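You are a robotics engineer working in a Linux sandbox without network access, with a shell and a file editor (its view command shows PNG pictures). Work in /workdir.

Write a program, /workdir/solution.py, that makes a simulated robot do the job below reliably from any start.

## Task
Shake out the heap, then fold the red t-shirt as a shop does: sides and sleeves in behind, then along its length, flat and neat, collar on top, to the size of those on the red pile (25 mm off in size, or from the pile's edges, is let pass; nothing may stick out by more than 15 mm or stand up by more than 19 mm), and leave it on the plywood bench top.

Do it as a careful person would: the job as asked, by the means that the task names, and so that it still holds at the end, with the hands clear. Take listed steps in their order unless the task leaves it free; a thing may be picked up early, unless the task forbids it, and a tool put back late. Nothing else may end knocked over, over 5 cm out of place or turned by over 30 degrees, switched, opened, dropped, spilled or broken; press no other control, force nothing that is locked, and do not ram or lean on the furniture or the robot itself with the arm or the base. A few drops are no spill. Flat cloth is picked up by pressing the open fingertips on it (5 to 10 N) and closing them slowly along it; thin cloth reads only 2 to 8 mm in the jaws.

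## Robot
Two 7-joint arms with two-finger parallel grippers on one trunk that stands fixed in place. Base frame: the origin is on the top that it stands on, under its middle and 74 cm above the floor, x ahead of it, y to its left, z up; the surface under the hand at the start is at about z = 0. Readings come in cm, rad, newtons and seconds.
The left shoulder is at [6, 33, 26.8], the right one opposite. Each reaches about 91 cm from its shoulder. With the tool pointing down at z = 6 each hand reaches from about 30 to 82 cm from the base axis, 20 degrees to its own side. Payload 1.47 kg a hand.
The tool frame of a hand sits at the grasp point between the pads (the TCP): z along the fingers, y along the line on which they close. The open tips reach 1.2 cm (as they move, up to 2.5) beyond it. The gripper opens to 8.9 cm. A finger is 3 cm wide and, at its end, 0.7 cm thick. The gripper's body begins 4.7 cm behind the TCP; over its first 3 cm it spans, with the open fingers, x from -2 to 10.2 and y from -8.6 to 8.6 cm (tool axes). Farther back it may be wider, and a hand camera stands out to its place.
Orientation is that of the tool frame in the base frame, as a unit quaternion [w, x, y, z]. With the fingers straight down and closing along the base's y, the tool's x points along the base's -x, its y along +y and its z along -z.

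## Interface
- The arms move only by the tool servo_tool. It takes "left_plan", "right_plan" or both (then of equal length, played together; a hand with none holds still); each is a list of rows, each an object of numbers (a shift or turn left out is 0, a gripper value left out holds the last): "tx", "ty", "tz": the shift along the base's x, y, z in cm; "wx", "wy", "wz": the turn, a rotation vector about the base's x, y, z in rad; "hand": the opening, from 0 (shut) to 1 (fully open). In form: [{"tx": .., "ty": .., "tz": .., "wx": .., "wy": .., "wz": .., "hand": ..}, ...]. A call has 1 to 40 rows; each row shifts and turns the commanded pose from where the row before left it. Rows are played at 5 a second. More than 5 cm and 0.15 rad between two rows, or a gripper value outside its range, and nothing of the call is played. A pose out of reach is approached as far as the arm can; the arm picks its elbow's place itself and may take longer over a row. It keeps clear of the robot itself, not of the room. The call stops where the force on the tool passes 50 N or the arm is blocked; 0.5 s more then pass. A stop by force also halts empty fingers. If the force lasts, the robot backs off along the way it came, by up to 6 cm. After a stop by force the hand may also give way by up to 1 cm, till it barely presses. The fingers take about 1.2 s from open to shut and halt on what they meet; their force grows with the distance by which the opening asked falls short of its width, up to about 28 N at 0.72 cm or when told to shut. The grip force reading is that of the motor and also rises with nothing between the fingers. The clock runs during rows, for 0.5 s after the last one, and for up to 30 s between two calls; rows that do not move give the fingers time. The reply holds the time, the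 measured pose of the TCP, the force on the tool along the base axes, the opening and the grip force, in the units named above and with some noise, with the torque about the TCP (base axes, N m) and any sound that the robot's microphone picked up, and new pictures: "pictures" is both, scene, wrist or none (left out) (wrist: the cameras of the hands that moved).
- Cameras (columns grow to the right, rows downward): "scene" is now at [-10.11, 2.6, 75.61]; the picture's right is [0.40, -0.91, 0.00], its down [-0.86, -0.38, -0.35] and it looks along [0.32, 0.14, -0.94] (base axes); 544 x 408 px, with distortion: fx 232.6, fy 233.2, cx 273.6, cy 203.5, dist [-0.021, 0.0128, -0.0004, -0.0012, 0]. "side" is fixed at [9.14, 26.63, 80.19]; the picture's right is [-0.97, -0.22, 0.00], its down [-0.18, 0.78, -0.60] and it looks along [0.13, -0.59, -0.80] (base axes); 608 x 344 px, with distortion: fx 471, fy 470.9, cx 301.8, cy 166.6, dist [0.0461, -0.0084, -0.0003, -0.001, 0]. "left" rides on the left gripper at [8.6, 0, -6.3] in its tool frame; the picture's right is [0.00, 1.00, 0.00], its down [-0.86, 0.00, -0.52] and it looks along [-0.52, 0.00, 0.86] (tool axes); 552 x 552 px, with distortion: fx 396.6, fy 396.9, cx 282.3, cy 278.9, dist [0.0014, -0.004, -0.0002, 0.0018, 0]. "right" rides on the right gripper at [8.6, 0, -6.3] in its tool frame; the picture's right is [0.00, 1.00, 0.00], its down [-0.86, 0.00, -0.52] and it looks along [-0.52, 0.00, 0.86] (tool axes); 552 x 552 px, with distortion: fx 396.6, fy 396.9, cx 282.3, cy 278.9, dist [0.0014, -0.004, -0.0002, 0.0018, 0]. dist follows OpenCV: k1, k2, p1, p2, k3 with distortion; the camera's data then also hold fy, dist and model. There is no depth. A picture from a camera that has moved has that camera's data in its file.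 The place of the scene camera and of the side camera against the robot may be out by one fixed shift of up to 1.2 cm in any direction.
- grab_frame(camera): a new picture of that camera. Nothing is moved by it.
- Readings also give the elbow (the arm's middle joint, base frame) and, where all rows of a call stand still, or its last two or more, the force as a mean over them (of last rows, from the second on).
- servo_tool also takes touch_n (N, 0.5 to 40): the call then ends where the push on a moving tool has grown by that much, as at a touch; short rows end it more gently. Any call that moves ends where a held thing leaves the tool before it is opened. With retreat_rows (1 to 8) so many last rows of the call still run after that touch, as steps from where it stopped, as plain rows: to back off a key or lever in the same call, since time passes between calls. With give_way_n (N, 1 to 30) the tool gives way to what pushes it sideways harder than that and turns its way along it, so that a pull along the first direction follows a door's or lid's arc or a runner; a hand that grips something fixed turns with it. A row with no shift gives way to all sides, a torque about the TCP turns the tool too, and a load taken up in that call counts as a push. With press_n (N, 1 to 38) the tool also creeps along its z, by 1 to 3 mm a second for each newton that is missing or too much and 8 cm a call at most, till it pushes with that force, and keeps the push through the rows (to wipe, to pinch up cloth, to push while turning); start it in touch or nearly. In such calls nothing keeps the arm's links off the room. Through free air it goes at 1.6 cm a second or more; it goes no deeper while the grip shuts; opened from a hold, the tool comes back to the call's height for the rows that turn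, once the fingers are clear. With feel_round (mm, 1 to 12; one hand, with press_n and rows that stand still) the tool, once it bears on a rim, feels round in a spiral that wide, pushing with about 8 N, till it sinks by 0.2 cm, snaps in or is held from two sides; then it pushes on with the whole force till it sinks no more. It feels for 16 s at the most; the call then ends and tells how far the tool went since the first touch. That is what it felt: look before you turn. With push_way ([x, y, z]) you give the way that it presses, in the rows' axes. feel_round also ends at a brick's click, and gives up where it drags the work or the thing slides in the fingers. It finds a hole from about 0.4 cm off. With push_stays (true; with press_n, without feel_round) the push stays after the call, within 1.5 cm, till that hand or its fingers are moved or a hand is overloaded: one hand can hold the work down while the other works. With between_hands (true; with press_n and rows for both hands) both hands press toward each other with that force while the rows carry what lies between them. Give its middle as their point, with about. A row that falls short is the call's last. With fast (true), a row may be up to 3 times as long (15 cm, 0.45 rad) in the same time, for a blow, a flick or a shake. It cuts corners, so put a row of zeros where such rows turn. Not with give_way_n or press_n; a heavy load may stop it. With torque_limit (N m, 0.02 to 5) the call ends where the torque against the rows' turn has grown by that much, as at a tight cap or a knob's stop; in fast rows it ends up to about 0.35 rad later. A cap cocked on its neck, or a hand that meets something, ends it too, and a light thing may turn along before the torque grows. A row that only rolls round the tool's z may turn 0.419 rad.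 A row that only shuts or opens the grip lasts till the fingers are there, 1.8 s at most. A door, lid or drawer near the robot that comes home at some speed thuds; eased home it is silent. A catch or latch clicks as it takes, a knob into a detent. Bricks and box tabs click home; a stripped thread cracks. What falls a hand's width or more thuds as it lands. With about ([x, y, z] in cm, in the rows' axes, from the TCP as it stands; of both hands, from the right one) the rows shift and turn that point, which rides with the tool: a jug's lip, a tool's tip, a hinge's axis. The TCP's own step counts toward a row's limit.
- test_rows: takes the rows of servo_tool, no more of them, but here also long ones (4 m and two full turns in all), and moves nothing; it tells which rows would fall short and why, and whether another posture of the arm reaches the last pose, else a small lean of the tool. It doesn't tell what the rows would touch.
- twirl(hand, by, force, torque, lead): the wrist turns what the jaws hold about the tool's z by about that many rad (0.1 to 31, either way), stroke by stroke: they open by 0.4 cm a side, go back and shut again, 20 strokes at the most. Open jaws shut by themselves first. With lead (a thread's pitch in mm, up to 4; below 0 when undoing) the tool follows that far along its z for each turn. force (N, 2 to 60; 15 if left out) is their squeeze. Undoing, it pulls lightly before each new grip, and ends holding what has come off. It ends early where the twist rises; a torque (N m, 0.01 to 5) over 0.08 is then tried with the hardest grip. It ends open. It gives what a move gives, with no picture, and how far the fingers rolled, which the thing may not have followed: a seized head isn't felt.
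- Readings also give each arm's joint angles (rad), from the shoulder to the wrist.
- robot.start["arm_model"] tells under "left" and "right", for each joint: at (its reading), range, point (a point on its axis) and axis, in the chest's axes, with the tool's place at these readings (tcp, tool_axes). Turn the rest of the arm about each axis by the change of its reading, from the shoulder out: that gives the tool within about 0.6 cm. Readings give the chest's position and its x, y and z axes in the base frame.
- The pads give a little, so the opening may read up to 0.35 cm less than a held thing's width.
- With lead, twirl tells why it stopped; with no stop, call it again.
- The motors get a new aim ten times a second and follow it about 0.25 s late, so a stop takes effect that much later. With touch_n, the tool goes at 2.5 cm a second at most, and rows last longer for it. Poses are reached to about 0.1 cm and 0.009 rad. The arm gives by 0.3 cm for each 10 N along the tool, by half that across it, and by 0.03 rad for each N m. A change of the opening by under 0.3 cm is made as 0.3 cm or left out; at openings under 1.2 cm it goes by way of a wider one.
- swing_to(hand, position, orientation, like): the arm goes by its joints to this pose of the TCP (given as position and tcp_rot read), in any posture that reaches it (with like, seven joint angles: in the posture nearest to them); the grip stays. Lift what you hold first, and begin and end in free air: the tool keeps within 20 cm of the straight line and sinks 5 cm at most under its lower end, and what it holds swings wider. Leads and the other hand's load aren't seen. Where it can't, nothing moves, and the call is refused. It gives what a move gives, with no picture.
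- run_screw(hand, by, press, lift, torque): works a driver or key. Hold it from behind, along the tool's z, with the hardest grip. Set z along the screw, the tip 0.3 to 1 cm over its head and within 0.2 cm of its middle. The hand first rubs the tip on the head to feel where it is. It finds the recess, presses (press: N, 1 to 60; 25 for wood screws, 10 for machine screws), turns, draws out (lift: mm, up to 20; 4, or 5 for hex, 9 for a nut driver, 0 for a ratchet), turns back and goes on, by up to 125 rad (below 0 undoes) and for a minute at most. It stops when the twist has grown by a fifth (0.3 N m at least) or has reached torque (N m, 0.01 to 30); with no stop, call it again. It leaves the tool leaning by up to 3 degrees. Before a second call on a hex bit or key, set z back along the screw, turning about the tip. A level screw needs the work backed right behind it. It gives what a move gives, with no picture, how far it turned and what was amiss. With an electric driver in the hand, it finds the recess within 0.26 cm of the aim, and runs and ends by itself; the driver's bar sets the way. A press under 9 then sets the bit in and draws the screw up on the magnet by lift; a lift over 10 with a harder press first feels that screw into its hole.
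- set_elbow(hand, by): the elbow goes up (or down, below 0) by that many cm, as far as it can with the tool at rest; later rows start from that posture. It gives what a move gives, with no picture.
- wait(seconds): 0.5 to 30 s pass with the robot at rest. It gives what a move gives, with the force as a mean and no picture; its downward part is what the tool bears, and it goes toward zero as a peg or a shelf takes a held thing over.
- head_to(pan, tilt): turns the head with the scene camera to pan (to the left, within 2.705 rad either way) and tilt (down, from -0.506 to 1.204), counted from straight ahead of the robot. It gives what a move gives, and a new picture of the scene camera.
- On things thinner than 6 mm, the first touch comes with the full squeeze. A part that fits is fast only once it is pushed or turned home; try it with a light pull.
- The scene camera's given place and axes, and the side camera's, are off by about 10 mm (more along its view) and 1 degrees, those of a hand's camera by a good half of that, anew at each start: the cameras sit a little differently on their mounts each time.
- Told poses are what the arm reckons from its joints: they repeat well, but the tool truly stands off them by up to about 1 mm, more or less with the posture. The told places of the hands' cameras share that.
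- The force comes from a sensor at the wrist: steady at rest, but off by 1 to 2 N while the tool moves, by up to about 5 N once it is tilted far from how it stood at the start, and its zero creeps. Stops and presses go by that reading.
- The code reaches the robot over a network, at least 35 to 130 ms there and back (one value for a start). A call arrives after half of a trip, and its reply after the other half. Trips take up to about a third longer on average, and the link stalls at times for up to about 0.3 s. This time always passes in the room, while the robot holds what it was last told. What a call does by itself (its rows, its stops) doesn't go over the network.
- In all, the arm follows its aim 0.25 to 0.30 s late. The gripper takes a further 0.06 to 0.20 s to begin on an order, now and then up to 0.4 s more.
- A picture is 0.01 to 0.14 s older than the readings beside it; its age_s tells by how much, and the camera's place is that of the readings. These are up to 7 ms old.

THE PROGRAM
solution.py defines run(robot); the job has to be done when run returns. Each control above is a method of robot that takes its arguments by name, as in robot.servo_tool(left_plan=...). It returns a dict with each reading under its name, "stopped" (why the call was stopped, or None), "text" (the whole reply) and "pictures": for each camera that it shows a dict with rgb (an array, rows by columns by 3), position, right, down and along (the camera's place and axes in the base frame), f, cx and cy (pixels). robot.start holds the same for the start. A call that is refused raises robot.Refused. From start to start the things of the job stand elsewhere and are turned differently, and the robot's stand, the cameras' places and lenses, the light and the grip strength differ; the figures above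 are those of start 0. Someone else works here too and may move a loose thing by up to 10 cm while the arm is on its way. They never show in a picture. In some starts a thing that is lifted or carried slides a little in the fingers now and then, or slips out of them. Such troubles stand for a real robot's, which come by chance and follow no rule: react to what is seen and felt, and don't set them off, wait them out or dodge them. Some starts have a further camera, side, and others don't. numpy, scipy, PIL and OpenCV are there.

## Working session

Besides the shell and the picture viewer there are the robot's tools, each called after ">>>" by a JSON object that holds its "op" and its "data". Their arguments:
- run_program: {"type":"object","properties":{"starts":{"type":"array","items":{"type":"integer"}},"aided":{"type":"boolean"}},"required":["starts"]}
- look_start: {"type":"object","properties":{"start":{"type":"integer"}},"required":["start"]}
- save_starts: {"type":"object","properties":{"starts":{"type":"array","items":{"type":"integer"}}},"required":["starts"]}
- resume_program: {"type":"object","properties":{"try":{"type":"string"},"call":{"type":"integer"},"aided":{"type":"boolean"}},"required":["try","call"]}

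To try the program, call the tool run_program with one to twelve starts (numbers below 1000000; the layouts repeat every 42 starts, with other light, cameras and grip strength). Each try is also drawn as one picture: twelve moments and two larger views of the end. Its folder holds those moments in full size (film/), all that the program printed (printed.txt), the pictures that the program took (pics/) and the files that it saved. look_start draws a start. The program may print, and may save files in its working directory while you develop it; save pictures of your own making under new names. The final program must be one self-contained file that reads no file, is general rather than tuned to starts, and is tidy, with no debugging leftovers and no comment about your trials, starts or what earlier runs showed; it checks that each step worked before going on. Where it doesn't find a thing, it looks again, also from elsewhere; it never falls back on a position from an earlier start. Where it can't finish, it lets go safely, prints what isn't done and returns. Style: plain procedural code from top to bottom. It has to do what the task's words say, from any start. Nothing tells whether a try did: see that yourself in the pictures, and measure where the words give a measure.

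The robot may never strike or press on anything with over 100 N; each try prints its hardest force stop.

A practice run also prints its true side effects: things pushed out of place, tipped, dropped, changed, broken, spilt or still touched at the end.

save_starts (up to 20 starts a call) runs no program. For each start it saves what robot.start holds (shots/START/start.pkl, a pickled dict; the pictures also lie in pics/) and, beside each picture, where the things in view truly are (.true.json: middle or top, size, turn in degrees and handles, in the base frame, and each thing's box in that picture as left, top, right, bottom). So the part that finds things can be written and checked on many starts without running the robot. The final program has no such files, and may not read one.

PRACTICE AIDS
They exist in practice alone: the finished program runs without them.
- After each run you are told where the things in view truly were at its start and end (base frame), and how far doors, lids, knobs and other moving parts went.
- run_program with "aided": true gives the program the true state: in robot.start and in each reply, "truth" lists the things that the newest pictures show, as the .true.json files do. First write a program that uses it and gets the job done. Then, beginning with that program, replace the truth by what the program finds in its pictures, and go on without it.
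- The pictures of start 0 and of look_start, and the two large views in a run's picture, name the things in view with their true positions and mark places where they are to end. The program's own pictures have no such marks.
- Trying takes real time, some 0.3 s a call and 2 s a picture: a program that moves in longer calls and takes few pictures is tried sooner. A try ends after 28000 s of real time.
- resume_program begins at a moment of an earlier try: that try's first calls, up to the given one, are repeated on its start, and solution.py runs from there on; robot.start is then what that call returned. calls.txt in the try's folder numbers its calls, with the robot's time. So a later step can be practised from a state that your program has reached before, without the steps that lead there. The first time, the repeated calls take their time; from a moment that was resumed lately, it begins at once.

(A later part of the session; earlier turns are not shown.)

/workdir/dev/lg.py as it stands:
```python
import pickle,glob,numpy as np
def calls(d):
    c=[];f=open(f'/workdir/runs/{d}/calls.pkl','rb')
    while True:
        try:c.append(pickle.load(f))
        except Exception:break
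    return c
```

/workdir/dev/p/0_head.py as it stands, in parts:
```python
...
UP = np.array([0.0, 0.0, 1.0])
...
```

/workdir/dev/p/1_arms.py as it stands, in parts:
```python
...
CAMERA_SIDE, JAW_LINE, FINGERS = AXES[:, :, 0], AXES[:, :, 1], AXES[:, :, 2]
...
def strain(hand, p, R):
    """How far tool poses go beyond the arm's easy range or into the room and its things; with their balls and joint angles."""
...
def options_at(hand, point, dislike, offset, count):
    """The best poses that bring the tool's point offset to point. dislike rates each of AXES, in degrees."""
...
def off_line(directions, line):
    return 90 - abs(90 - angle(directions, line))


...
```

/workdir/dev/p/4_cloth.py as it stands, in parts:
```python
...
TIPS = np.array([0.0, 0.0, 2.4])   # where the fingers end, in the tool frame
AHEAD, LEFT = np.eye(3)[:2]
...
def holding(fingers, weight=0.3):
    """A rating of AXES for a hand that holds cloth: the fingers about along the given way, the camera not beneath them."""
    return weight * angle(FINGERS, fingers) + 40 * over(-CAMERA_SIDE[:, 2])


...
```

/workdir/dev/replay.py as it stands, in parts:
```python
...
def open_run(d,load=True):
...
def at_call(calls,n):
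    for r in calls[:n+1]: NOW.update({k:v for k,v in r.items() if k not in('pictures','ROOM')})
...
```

```bash
cd /workdir; grep -A9 '^#26 ' runs/012_start2/log.txt | grep -v '   T' | cut -c1-170; echo; grep -A14 '^#28 ' runs/012_start23/log.txt | grep -v '   T'| cut -c1-170; echo;  grep -A22 '^#29 ' runs/012_start6/log.txt | grep -v '   T'| cut -c1-170; python3 - <<'E'
import pickle,numpy as np
s=pickle.load(open('/workdir/shots/0/start.pkl','rb'))
print(np.round(s['arm_model']['left']['range'],2).tolist()); print(np.round(s['arm_model']['right']['range'],2).tolist())
import sys; sys.path.insert(0,'/workdir/dev')
from lg import *
print(calls('012_start2')[27]['text'][:900]); print(calls('012_start6')[30]['text'][:600])
E
```

```text
#26 [  112 cpu 2.0] 57.3 15rows pinch<pick_up<take_side  WARN {'r pole/3': 4.9} 
    r [38.92, -18.72, 13.0] F [0.3, 0.2, 0.0] w 6.05/0.0 q [-1.2, -1.4, 1.3, 2.3, 1.1, 1.7, -1.1] el [1, -5, 34] off 36 tilt 10
#27 [  114 cpu 2.0] 59.3 set_elbow pinch<pick_up<take_side   
    r [38.95, -18.75, 12.96] F [0.1, -0.1, 0.0] w 6.05/0.0 q [-0.6, -0.2, 1.0, 2.4, 0.1, 1.0, -0.3] el [6, -28, 56] off 5 tilt 11
#28 [  119 cpu 2.0] 61.6 4rows pinch<pick_up<take_side   
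    r [38.95, -18.72, 12.07] F [0.11, -0.2, -0.03] w 0.0/22.7 q [-0.6, -0.1, 1.0, 2.4, 0.1, 1.0, -0.3] el [7, -28, 56] off 4 tilt 11
MISHAP the fingers did not catch the heap
#29 [  121 cpu 2.0] 62.5 1rows    

#28 [ 1057 cpu 3.7] 85.2 29rows look_at<take_corner<take_lowest   
    l [51.64, -6.79, 35.88] F [-0.2, 0.1, -0.2] w 0.32/22.1 q [0.4, 0.5, 0.3, 1.0, 0.1, 1.6, 0.2] el [22, 24, 50] off 2 tilt 13
    r [39.16, -23.21, 44.86] F [0.0, -0.1, 0.4] w 3.52/0.0 q [0.3, -0.5, -0.1, 1.9, 0.1, 1.6, 0.2] el [-3, -36, 55] off 1 tilt 13
  corner [ 42.8 -14.    0. ] [0.8 0.5 0. ]
#29 [ 1100 cpu 3.8] 88.0 10rows pinch<take_corner<take_lowest  WARN {'l clash': 9.9, 'r clash': 9.9} 
    r [46.27, -16.96, 15.85] F [0.1, -0.1, 0.2] w 4.52/0.1 q [0.4, 0.1, -0.0, 2.1, -0.0, 1.1, -0.1] el [14, -30, 55] off 0 tilt 11
#30 [ 1131 cpu 3.9] 90.0 4rows pinch<take_corner<take_lowest  WARN {'l clash': 8.0, 'r clash': 8.0} 
    r [46.25, -16.92, 14.92] F [0.1, -0.01, 0.25] w 0.0/11.9 q [0.4, 0.1, -0.0, 2.1, -0.0, 1.1, -0.1] el [14, -30, 55] off 0 tilt 11
#31 [ 1194 cpu 4.0] 94.5 12rows look_at<take_corner<take_lowest  WARN {'l clash': 12.1, 'r clash': 12.1} 
    r [46.6, -22.21, 44.14] F [-0.2, -0.3, 0.2] w 3.49/0.1 q [0.3, -0.3, -0.0, 1.8, 0.1, 1.4, 0.2] el [2, -34, 56] off 0 tilt 13
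  corner [36.8 -1.   0. ] [ 0.9 -0.3  0. ]

#29 [ 1172 cpu 4.0] 88.1 13rows look_at<take_corner<take_lowest  WARN {'l clash': 6.2, 'r clash': 6.2} 
    r [41.53, -12.08, 12.31] F [-0.2, 0.4, -0.1] w 3.51/0.0 q [0.4, 0.1, 0.1, 2.2, 0.1, 1.0, 0.4] el [13, -29, 55] off 0 tilt 13
  corner [ 37.  -12.2   0. ] [1.  0.2 0. ]
#30 [ 1203 cpu 4.1] 89.8 8rows pinch<take_corner<take_lowest  WARN {'l clash': 4.8, 'r clash': 4.8} 
    r [40.93, -12.94, 12.38] F [0.2, 0.4, 0.2] w 4.53/0.0 q [0.4, 0.1, 0.1, 2.2, 0.0, 1.1, 0.2] el [13, -29, 55] off 0 tilt 13
#31 [ 1240 cpu 4.1] 92.0 4rows pinch<take_corner<take_lowest  WARN {'l clash': 7.0, 'r clash': 7.0} 
    r [40.96, -12.96, 11.15] F [-0.04, 0.39, 0.15] w 0.0/17.7 q [0.4, 0.1, 0.1, 2.2, 0.1, 1.0, 0.2] el [14, -29, 55] off 0 tilt 13
#32 [ 1272 cpu 4.2] 94.1 12rows look_at<take_corner<take_lowest  WARN {'l clash': 15.8, 'r clash': 15.8} 
    r [41.02, -12.9, 12.19] F [0.1, 0.4, -0.1] w 3.48/0.1 q [0.4, 0.1, 0.1, 2.2, 0.1, 1.1, 0.2] el [13, -29, 56] off 0 tilt 13
  corner [ 37.  -12.5   0. ] [1.  0.2 0. ]
#33 [ 1312 cpu 4.3] 96.6 8rows pinch<take_corner<take_lowest  WARN {'l clash': 4.8, 'r clash': 4.8} 
    r [40.77, -12.93, 12.42] F [0.0, 0.3, 0.0] w 4.47/0.1 q [0.4, 0.1, 0.1, 2.2, 0.1, 1.1, 0.2] el [13, -29, 56] off 0 tilt 13
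#34 [ 1346 cpu 4.3] 98.7 4rows pinch<take_corner<take_lowest  WARN {'l clash': 6.7, 'r clash': 6.7} 
    r [40.77, -13.04, 11.5] F [0.06, 0.33, 0.27] w 0.0/16.9 q [0.4, 0.1, 0.1, 2.2, 0.0, 1.0, 0.2] el [13, -29, 56] off 0 tilt 13
MISHAP the fingers did not catch the shirt's corner
#35 [ 1374 cpu 4.4] 100.3 1rows   WARN {'l clash': 5.2, 'r clash': 5.2} 
[[-3.05, 3.05], [-2.02, 2.06], [-3.05, 3.05], [-0.05, 3.16], [-3.05, 3.05], [-1.66, 3.11], [-3.05, 3.05]]
[[-3.05, 3.05], [-2.02, 2.06], [-3.05, 3.05], [-0.05, 3.16], [-3.05, 3.05], [-1.66, 3.11], [-3.05, 3.05]]
clock: 59.3
left_position: [43.04, 31.01, 34.0]
left_tcp_rot: [-0.001, 1.0, -0.001, 0.001]
left_wrist_force: [0.3, -0.2, 0.4]
left_wrist_torque: [0.01, 0.06, 0.01]
left_grip_width: 3.48
left_grasp_force: 0.0
left_joint angles: [0.126, -0.365, -0.058, 2.084, -0.023, 1.422, 0.073]
left_elbow: [0.5, 34.02, 56.01]
right_position: [38.95, -18.75, 12.96]
right_tcp_rot: [0.043, 0.948, 0.304, -0.081]
right_wrist_force: [0.1, -0.1, 0.0]
right_wrist_torque: [0.03, 0.01, 0.0]
right_grip_width: 6.05
right_grasp_force: 0.0
right_joint angles: [-0.59, -0.182, 1.019, 2.423, 0.101, 0.99, -0.274]
right_elbow: [6.32, -27.81, 56.09]
chest position: [0.0, 0.0, 26.79]
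chest axes: [[1.0, 0.0, 0.0], [0.0, 1.0, 0.0], [0.0, 0.0, 1.0]]
head pan, tilt: [-0.058, 0.801]
clock: 89.8
left_position: [50.85, -4.02, 35.63]
left_tcp_rot: [-0.002, 0.965, -0.261, 0.0]
left_wrist_force: [0.3, -0.2, -0.1]
left_wrist_torque: [0.01, 0.06, 0.0]
left_grip_width: 0.39
left_grasp_force: 21.3
left_joint angles: [0.29, 0.471, 0.614, 1.117, -0.269, 1.63, 0.307]
left_elbow: [21.59, 25.2, 51.0]
right_position: [40.93, -12.94, 12.38]
right_tcp_rot: [0.019, 0.985, 0.126, -0.113]
right_wrist_force: [0.2, 0.4, 0.2]
right_wrist_torque: [-0.03, 0.02, 0.01]
right_grip_width: 4.53
right_grasp_force: 0.0
right_joint angles: [0.424, 0.091, 0.075, 2.22, 0.047, 1.058, 0.218]
right_elbow: [13
```

```bash
cd /workdir; cat > dev/k1.py <<'E'
exec(open('/workdir/dev/replay.py').read())
calls=open_run('012_start1',False); at_call(calls,22)
for hand,y in (('right',-41),('right',-36),('left',19),('left',25),('left',-5),('right',-66),('right',-20),('left',42)):
    out=[]
    for x in (13,15,17,19,21,23):
        for nm,jl in (('x',AHEAD),('y',LEFT)):
            st=options_at(hand,np.array([x,y,47.]),holding(-UP,0.15)+0.3*off_line(JAW_LINE,jl),TIPS,5)
            R=st['R'][0]; c,b,j=strain(hand,st['p'][0],R)
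            out.append(f"{x}{nm}: c{c:.1f} f{np.round(R[:,2],1).tolist()} q6 {j[5]:.1f}")
    print(hand,y); print('   ',*out[::2],sep=' | '); print('   ',*out[1::2],sep=' | ')
E
export OPENBLAS_NUM_THREADS=1; python3 dev/k1.py | sed 's/, /,/g'
```

```text
right -41
    | 13x: c2.6 f[-0.2,0.4,-0.9] q6 2.4 | 15x: c2.1 f[-0.2,0.4,-0.9] q6 2.4 | 17x: c1.7 f[-0.2,0.4,-0.9] q6 2.4 | 19x: c1.2 f[-0.2,0.4,-0.9] q6 2.4 | 21x: c0.6 f[-0.2,0.4,-0.9] q6 2.4 | 23x: c0.3 f[0.0,0.6,-0.8] q6 2.4
    | 13y: c2.6 f[-0.2,0.4,-0.9] q6 2.4 | 15y: c2.1 f[-0.3,0.3,-0.9] q6 2.4 | 17y: c1.6 f[-0.3,0.3,-0.9] q6 2.4 | 19y: c1.1 f[-0.4,0.1,-0.9] q6 2.4 | 21y: c0.6 f[-0.4,0.1,-0.9] q6 2.4 | 23y: c0.2 f[-0.4,0.1,-0.9] q6 2.4
right -36
    | 13x: c3.2 f[-0.6,0.6,-0.6] q6 2.7 | 15x: c2.8 f[-0.5,0.3,-0.8] q6 2.6 | 17x: c2.3 f[-0.5,0.3,-0.8] q6 2.5 | 19x: c1.9 f[-0.3,0.5,-0.8] q6 2.5 | 21x: c1.1 f[-0.4,0.0,-0.9] q6 2.4 | 23x: c0.6 f[-0.4,0.0,-0.9] q6 2.4
    | 13y: c3.2 f[-0.8,0.0,-0.6] q6 2.7 | 15y: c2.8 f[-0.5,0.3,-0.8] q6 2.6 | 17y: c2.3 f[-0.6,0.0,-0.8] q6 2.5 | 19y: c1.8 f[-0.6,0.0,-0.8] q6 2.5 | 21y: c1.2 f[-0.3,0.3,-0.9] q6 2.4 | 23y: c0.6 f[-0.4,0.0,-0.9] q6 2.4
left 19
    | 13x: c1.0 f[-0.1,0.4,-0.9] q6 2.4 | 15x: c0.7 f[-0.1,0.4,-0.9] q6 2.4 | 17x: c0.4 f[-0.1,0.4,-0.9] q6 2.4 | 19x: c0.1 f[-0.2,0.4,-0.9] q6 2.4 | 21x: c0.0 f[-0.2,0.4,-0.9] q6 2.3 | 23x: c0.0 f[0.0,0.4,-0.9] q6 2.3
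    | 13y: c1.0 f[-0.4,0.2,-0.9] q6 2.4 | 15y: c0.7 f[-0.4,0.2,-0.9] q6 2.4 | 17y: c0.4 f[-0.4,0.2,-0.9] q6 2.4 | 19y: c0.1 f[-0.4,0.2,-0.9] q6 2.4 | 21y: c0.0 f[-0.4,0.2,-0.9] q6 2.3 | 23y: c0.0 f[0.0,0.4,-0.9] q6 2.3
left 25
    | 13x: c2.6 f[-0.2,0.4,-0.9] q6 2.4 | 15x: c2.1 f[-0.2,0.4,-0.9] q6 2.4 | 17x: c1.7 f[-0.2,0.4,-0.9] q6 2.4 | 19x: c1.2 f[-0.2,0.4,-0.9] q6 2.4 | 21x: c0.6 f[-0.2,0.4,-0.9] q6 2.4 | 23x: c0.3 f[0.0,0.6,-0.8] q6 2.4
    | 13y: c2.6 f[-0.2,0.4,-0.9] q6 2.4 | 15y: c2.1 f[-0.3,0.3,-0.9] q6 2.4 | 17y: c1.6 f[-0.3,0.3,-0.9] q6 2.4 | 19y: c1.1 f[-0.4,0.1,-0.9] q6 2.4 | 21y: c0.6 f[-0.4,0.1,-0.9] q6 2.4 | 23y: c0.2 f[-0.4,0.1,-0.9] q6 2.4
left -5
    | 13x: c0.0 f[-0.0,-0.2,-1.0] q6 1.6 | 15x: c0.0 f[-0.0,-0.0,-1.0] q6 1.9 | 17x: c0.0 f[-0.0,-0.0,-1.0] q6 1.9 | 19x: c0.0 f[-0.0,-0.0,-1.0] q6 1.9 | 21x: c0.0 f[-0.0,-0.0,-1.0] q6 1.9 | 23x: c0.0 f[-0.0,-0.0,-1.0] q6 1.9
    | 13y: c0.0 f[-0.2,0.1,-1.0] q6 2.0 | 15y: c0.0 f[0.0,0.0,-1.0] q6 1.9 | 17y: c0.0 f[0.0,0.0,-1.0] q6 1.9 | 19y: c0.0 f[0.0,0.0,-1.0] q6 1.9 | 21y: c0.0 f[0.0,0.0,-1.0] q6 1.9 | 23y: c0.0 f[0.0,0.0,-1.0] q6 1.9
right -66
    | 13x: c0.0 f[-0.0,-0.0,-1.0] q6 1.9 | 15x: c0.0 f[-0.0,-0.0,-1.0] q6 1.9 | 17x: c0.0 f[-0.0,-0.0,-1.0] q6 1.9 | 19x: c0.0 f[-0.0,-0.0,-1.0] q6 1.9 | 21x: c0.0 f[-0.0,-0.0,-1.0] q6 1.9 | 23x: c0.0 f[-0.0,-0.0,-1.0] q6 1.9
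    | 13y: c0.0 f[0.0,0.0,-1.0] q6 1.9 | 15y: c0.0 f[0.0,0.0,-1.0] q6 1.9 | 17y: c0.0 f[0.0,0.0,-1.0] q6 1.9 | 19y: c0.0 f[0.0,0.0,-1.0] q6 1.9 | 21y: c0.0 f[0.0,0.0,-1.0] q6 1.9 | 23y: c0.0 f[0.0,0.0,-1.0] q6 1.9
right -20
    | 13x: c1.3 f[-0.1,-0.4,-0.9] q6 2.4 | 15x: c1.0 f[-0.1,-0.4,-0.9] q6 2.4 | 17x: c0.6 f[-0.2,-0.4,-0.9] q6 2.4 | 19x: c0.3 f[-0.2,-0.4,-0.9] q6 2.4 | 21x: c0.0 f[-0.2,-0.4,-0.9] q6 2.3 | 23x: c0.0 f[-0.2,-0.4,-0.9] q6 2.3
    | 13y: c1.3 f[-0.4,-0.2,-0.9] q6 2.4 | 15y: c1.0 f[-0.4,-0.2,-0.9] q6 2.4 | 17y: c0.6 f[-0.4,-0.2,-0.9] q6 2.4 | 19y: c0.3 f[-0.4,-0.2,-0.9] q6 2.4 | 21y: c0.0 f[-0.4,-0.2,-0.9] q6 2.4 | 23y: c0.0 f[-0.1,-0.4,-0.9] q6 2.3
left 42
    | 13x: c2.3 f[-0.1,-0.4,-0.9] q6 2.4 | 15x: c1.9 f[-0.2,-0.4,-0.9] q6 2.4 | 17x: c1.5 f[-0.2,-0.4,-0.9] q6 2.4 | 19x: c1.0 f[-0.2,-0.4,-0.9] q6 2.4 | 21x: c0.5 f[-0.2,-0.4,-0.9] q6 2.4 | 23x: c0.0 f[-0.3,-0.3,-0.9] q6 2.4
    | 13y: c2.3 f[-0.2,-0.4,-0.9] q6 2.4 | 15y: c1.9 f[-0.4,-0.2,-0.9] q6 2.4 | 17y: c1.5 f[-0.1,-0.4,-0.9] q6 2.4 | 19y: c1.0 f[-0.4,-0.1,-0.9] q6 2.4 | 21y: c0.5 f[-0.4,-0.1,-0.9] q6 2.4 | 23y: c0.1 f[-0.4,-0.1,-0.9] q6 2.4
```

```bash
cd /workdir/dev; python3 - <<'E'
from lg import *
import os
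for d in sorted(glob.glob('/workdir/runs/01[12]*')):
    d=os.path.basename(d); c=calls(d)
    for h in ('left','right'):
        q=np.array([r[h+'_joint angles'] for r in c if h+'_joint angles' in r]); cc=[r for r in c if h+'_joint angles' in r]
        idx=[i for i in range(3,len(q)) if abs(q[i,2])>1.25 and np.abs(q[i]-q[i-1]).max()>0.05]
        if idx:
            print(d,h)
            for i in sorted(set(idx+[i-1 for i in idx]+[min(i+1,len(q)-1) for i in idx]))[:7]: print('   ',cc[i]['n'],cc[i]['tag'][:38].ljust(38),np.round(q[i],1).tolist(),np.round(cc[i][h+'_position']).tolist())
E
```

```text
012_start0 right
    20 5rows pick_up<take_side                [-0.9, -0.3, 0.6, 1.6, 0.6, 1.8, -1.8] [45.0, -27.0, 47.0]
    21 10rows pinch<pick_up<take_side         [-0.6, 0.0, 1.4, 2.7, 0.3, 0.6, -2.3] [27.0, -8.0, 3.0]
    22 4rows pinch<pick_up<take_side          [-0.6, 0.1, 1.4, 2.7, 0.2, 0.6, -2.3] [27.0, -8.0, 3.0]
    23 33rows look_at<take_corner<take_lowest [-0.6, 0.1, 0.6, 1.6, -0.1, 1.5, -0.2] [56.0, -34.0, 36.0]
012_start15 right
    19 5rows pick_up<take_side                [-0.3, -0.2, 0.2, 1.7, 0.5, 1.8, -1.6] [45.0, -26.0, 47.0]
    20 9rows pinch<pick_up<take_side          [-0.9, -0.5, 2.0, 2.4, 0.6, 0.9, -0.5] [25.0, -1.0, 3.0]
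    21 set_elbow pinch<pick_up<take_side      [-1.4, -0.3, 2.4, 2.4, 0.2, 0.8, -0.2] [25.0, -1.0, 3.0]
    22 4rows pinch<pick_up<take_side          [-1.4, -0.3, 2.4, 2.4, 0.3, 0.8, -0.2] [25.0, -1.0, 3.0]
    23 31rows look_at<take_corner<take_lowest [-1.1, 0.3, 1.3, 1.6, -0.3, 1.5, 0.2] [56.0, -31.0, 36.0]
    24 8rows pinch<take_corner<take_lowest    [-1.1, 0.3, 1.3, 1.6, -0.3, 1.5, 0.2] [56.0, -31.0, 36.0]
012_start2 right
    11 4rows look_closely<survey              [-0.4, -0.4, 0.4, 2.1, 0.2, 1.4, -0.1] [43.0, -31.0, 34.0]
    12 8rows carry_basket                     [-0.9, -0.3, 1.9, 2.2, 0.3, 0.8, 0.8] [32.0, 4.0, 13.0]
    13 13rows carry_basket                    [-1.1, -0.4, 2.1, 2.3, 0.6, 0.7, 0.6] [33.0, 4.0, 7.0]
    14 1rows carry_basket                     [-1.1, -0.4, 2.1, 2.3, 0.6, 0.7, 0.6] [33.0, 4.0, 7.0]
    15 26rows carry_basket                    [-3.1, -1.3, 1.6, 1.4, 1.3, 1.6, -1.2] [52.0, -74.0, 14.0]
    16 set_elbow carry_basket                 [-3.1, -1.2, 1.6, 1.4, 1.2, 1.6, -1.2] [52.0, -74.0, 14.0]
    17 10rows carry_basket                    [-3.0, -1.3, 1.7, 1.4, 1.3, 1.5, -1.2] [52.0, -74.0, 9.0]
012_start5 left
    52 8rows fold_length                      [0.7, 1.1, 0.9, 1.2, -0.8, 1.2, 0.9] [30.0, -30.0, 4.0]
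    53 12rows look_down                       [-0.9, 0.9, 2.1, 1.6, -0.6, 1.5, -0.5] [45.0, 5.0, 47.0]
012_start5 right
    36 11rows shake                           [0.5, -0.2, -0.8, 1.1, 0.6, 1.8, 0.2] [44.0, -38.0, 72.0]
    37 28rows shake                           [0.7, -0.1, -1.4, 0.9, 0.9, 2.0, 0.0] [44.0, -42.0, 71.0]
    38 5rows shake                            [0.4, -0.1, -1.0, 1.0, 0.9, 1.9, 0.1] [44.0, -41.0, 72.0]
```

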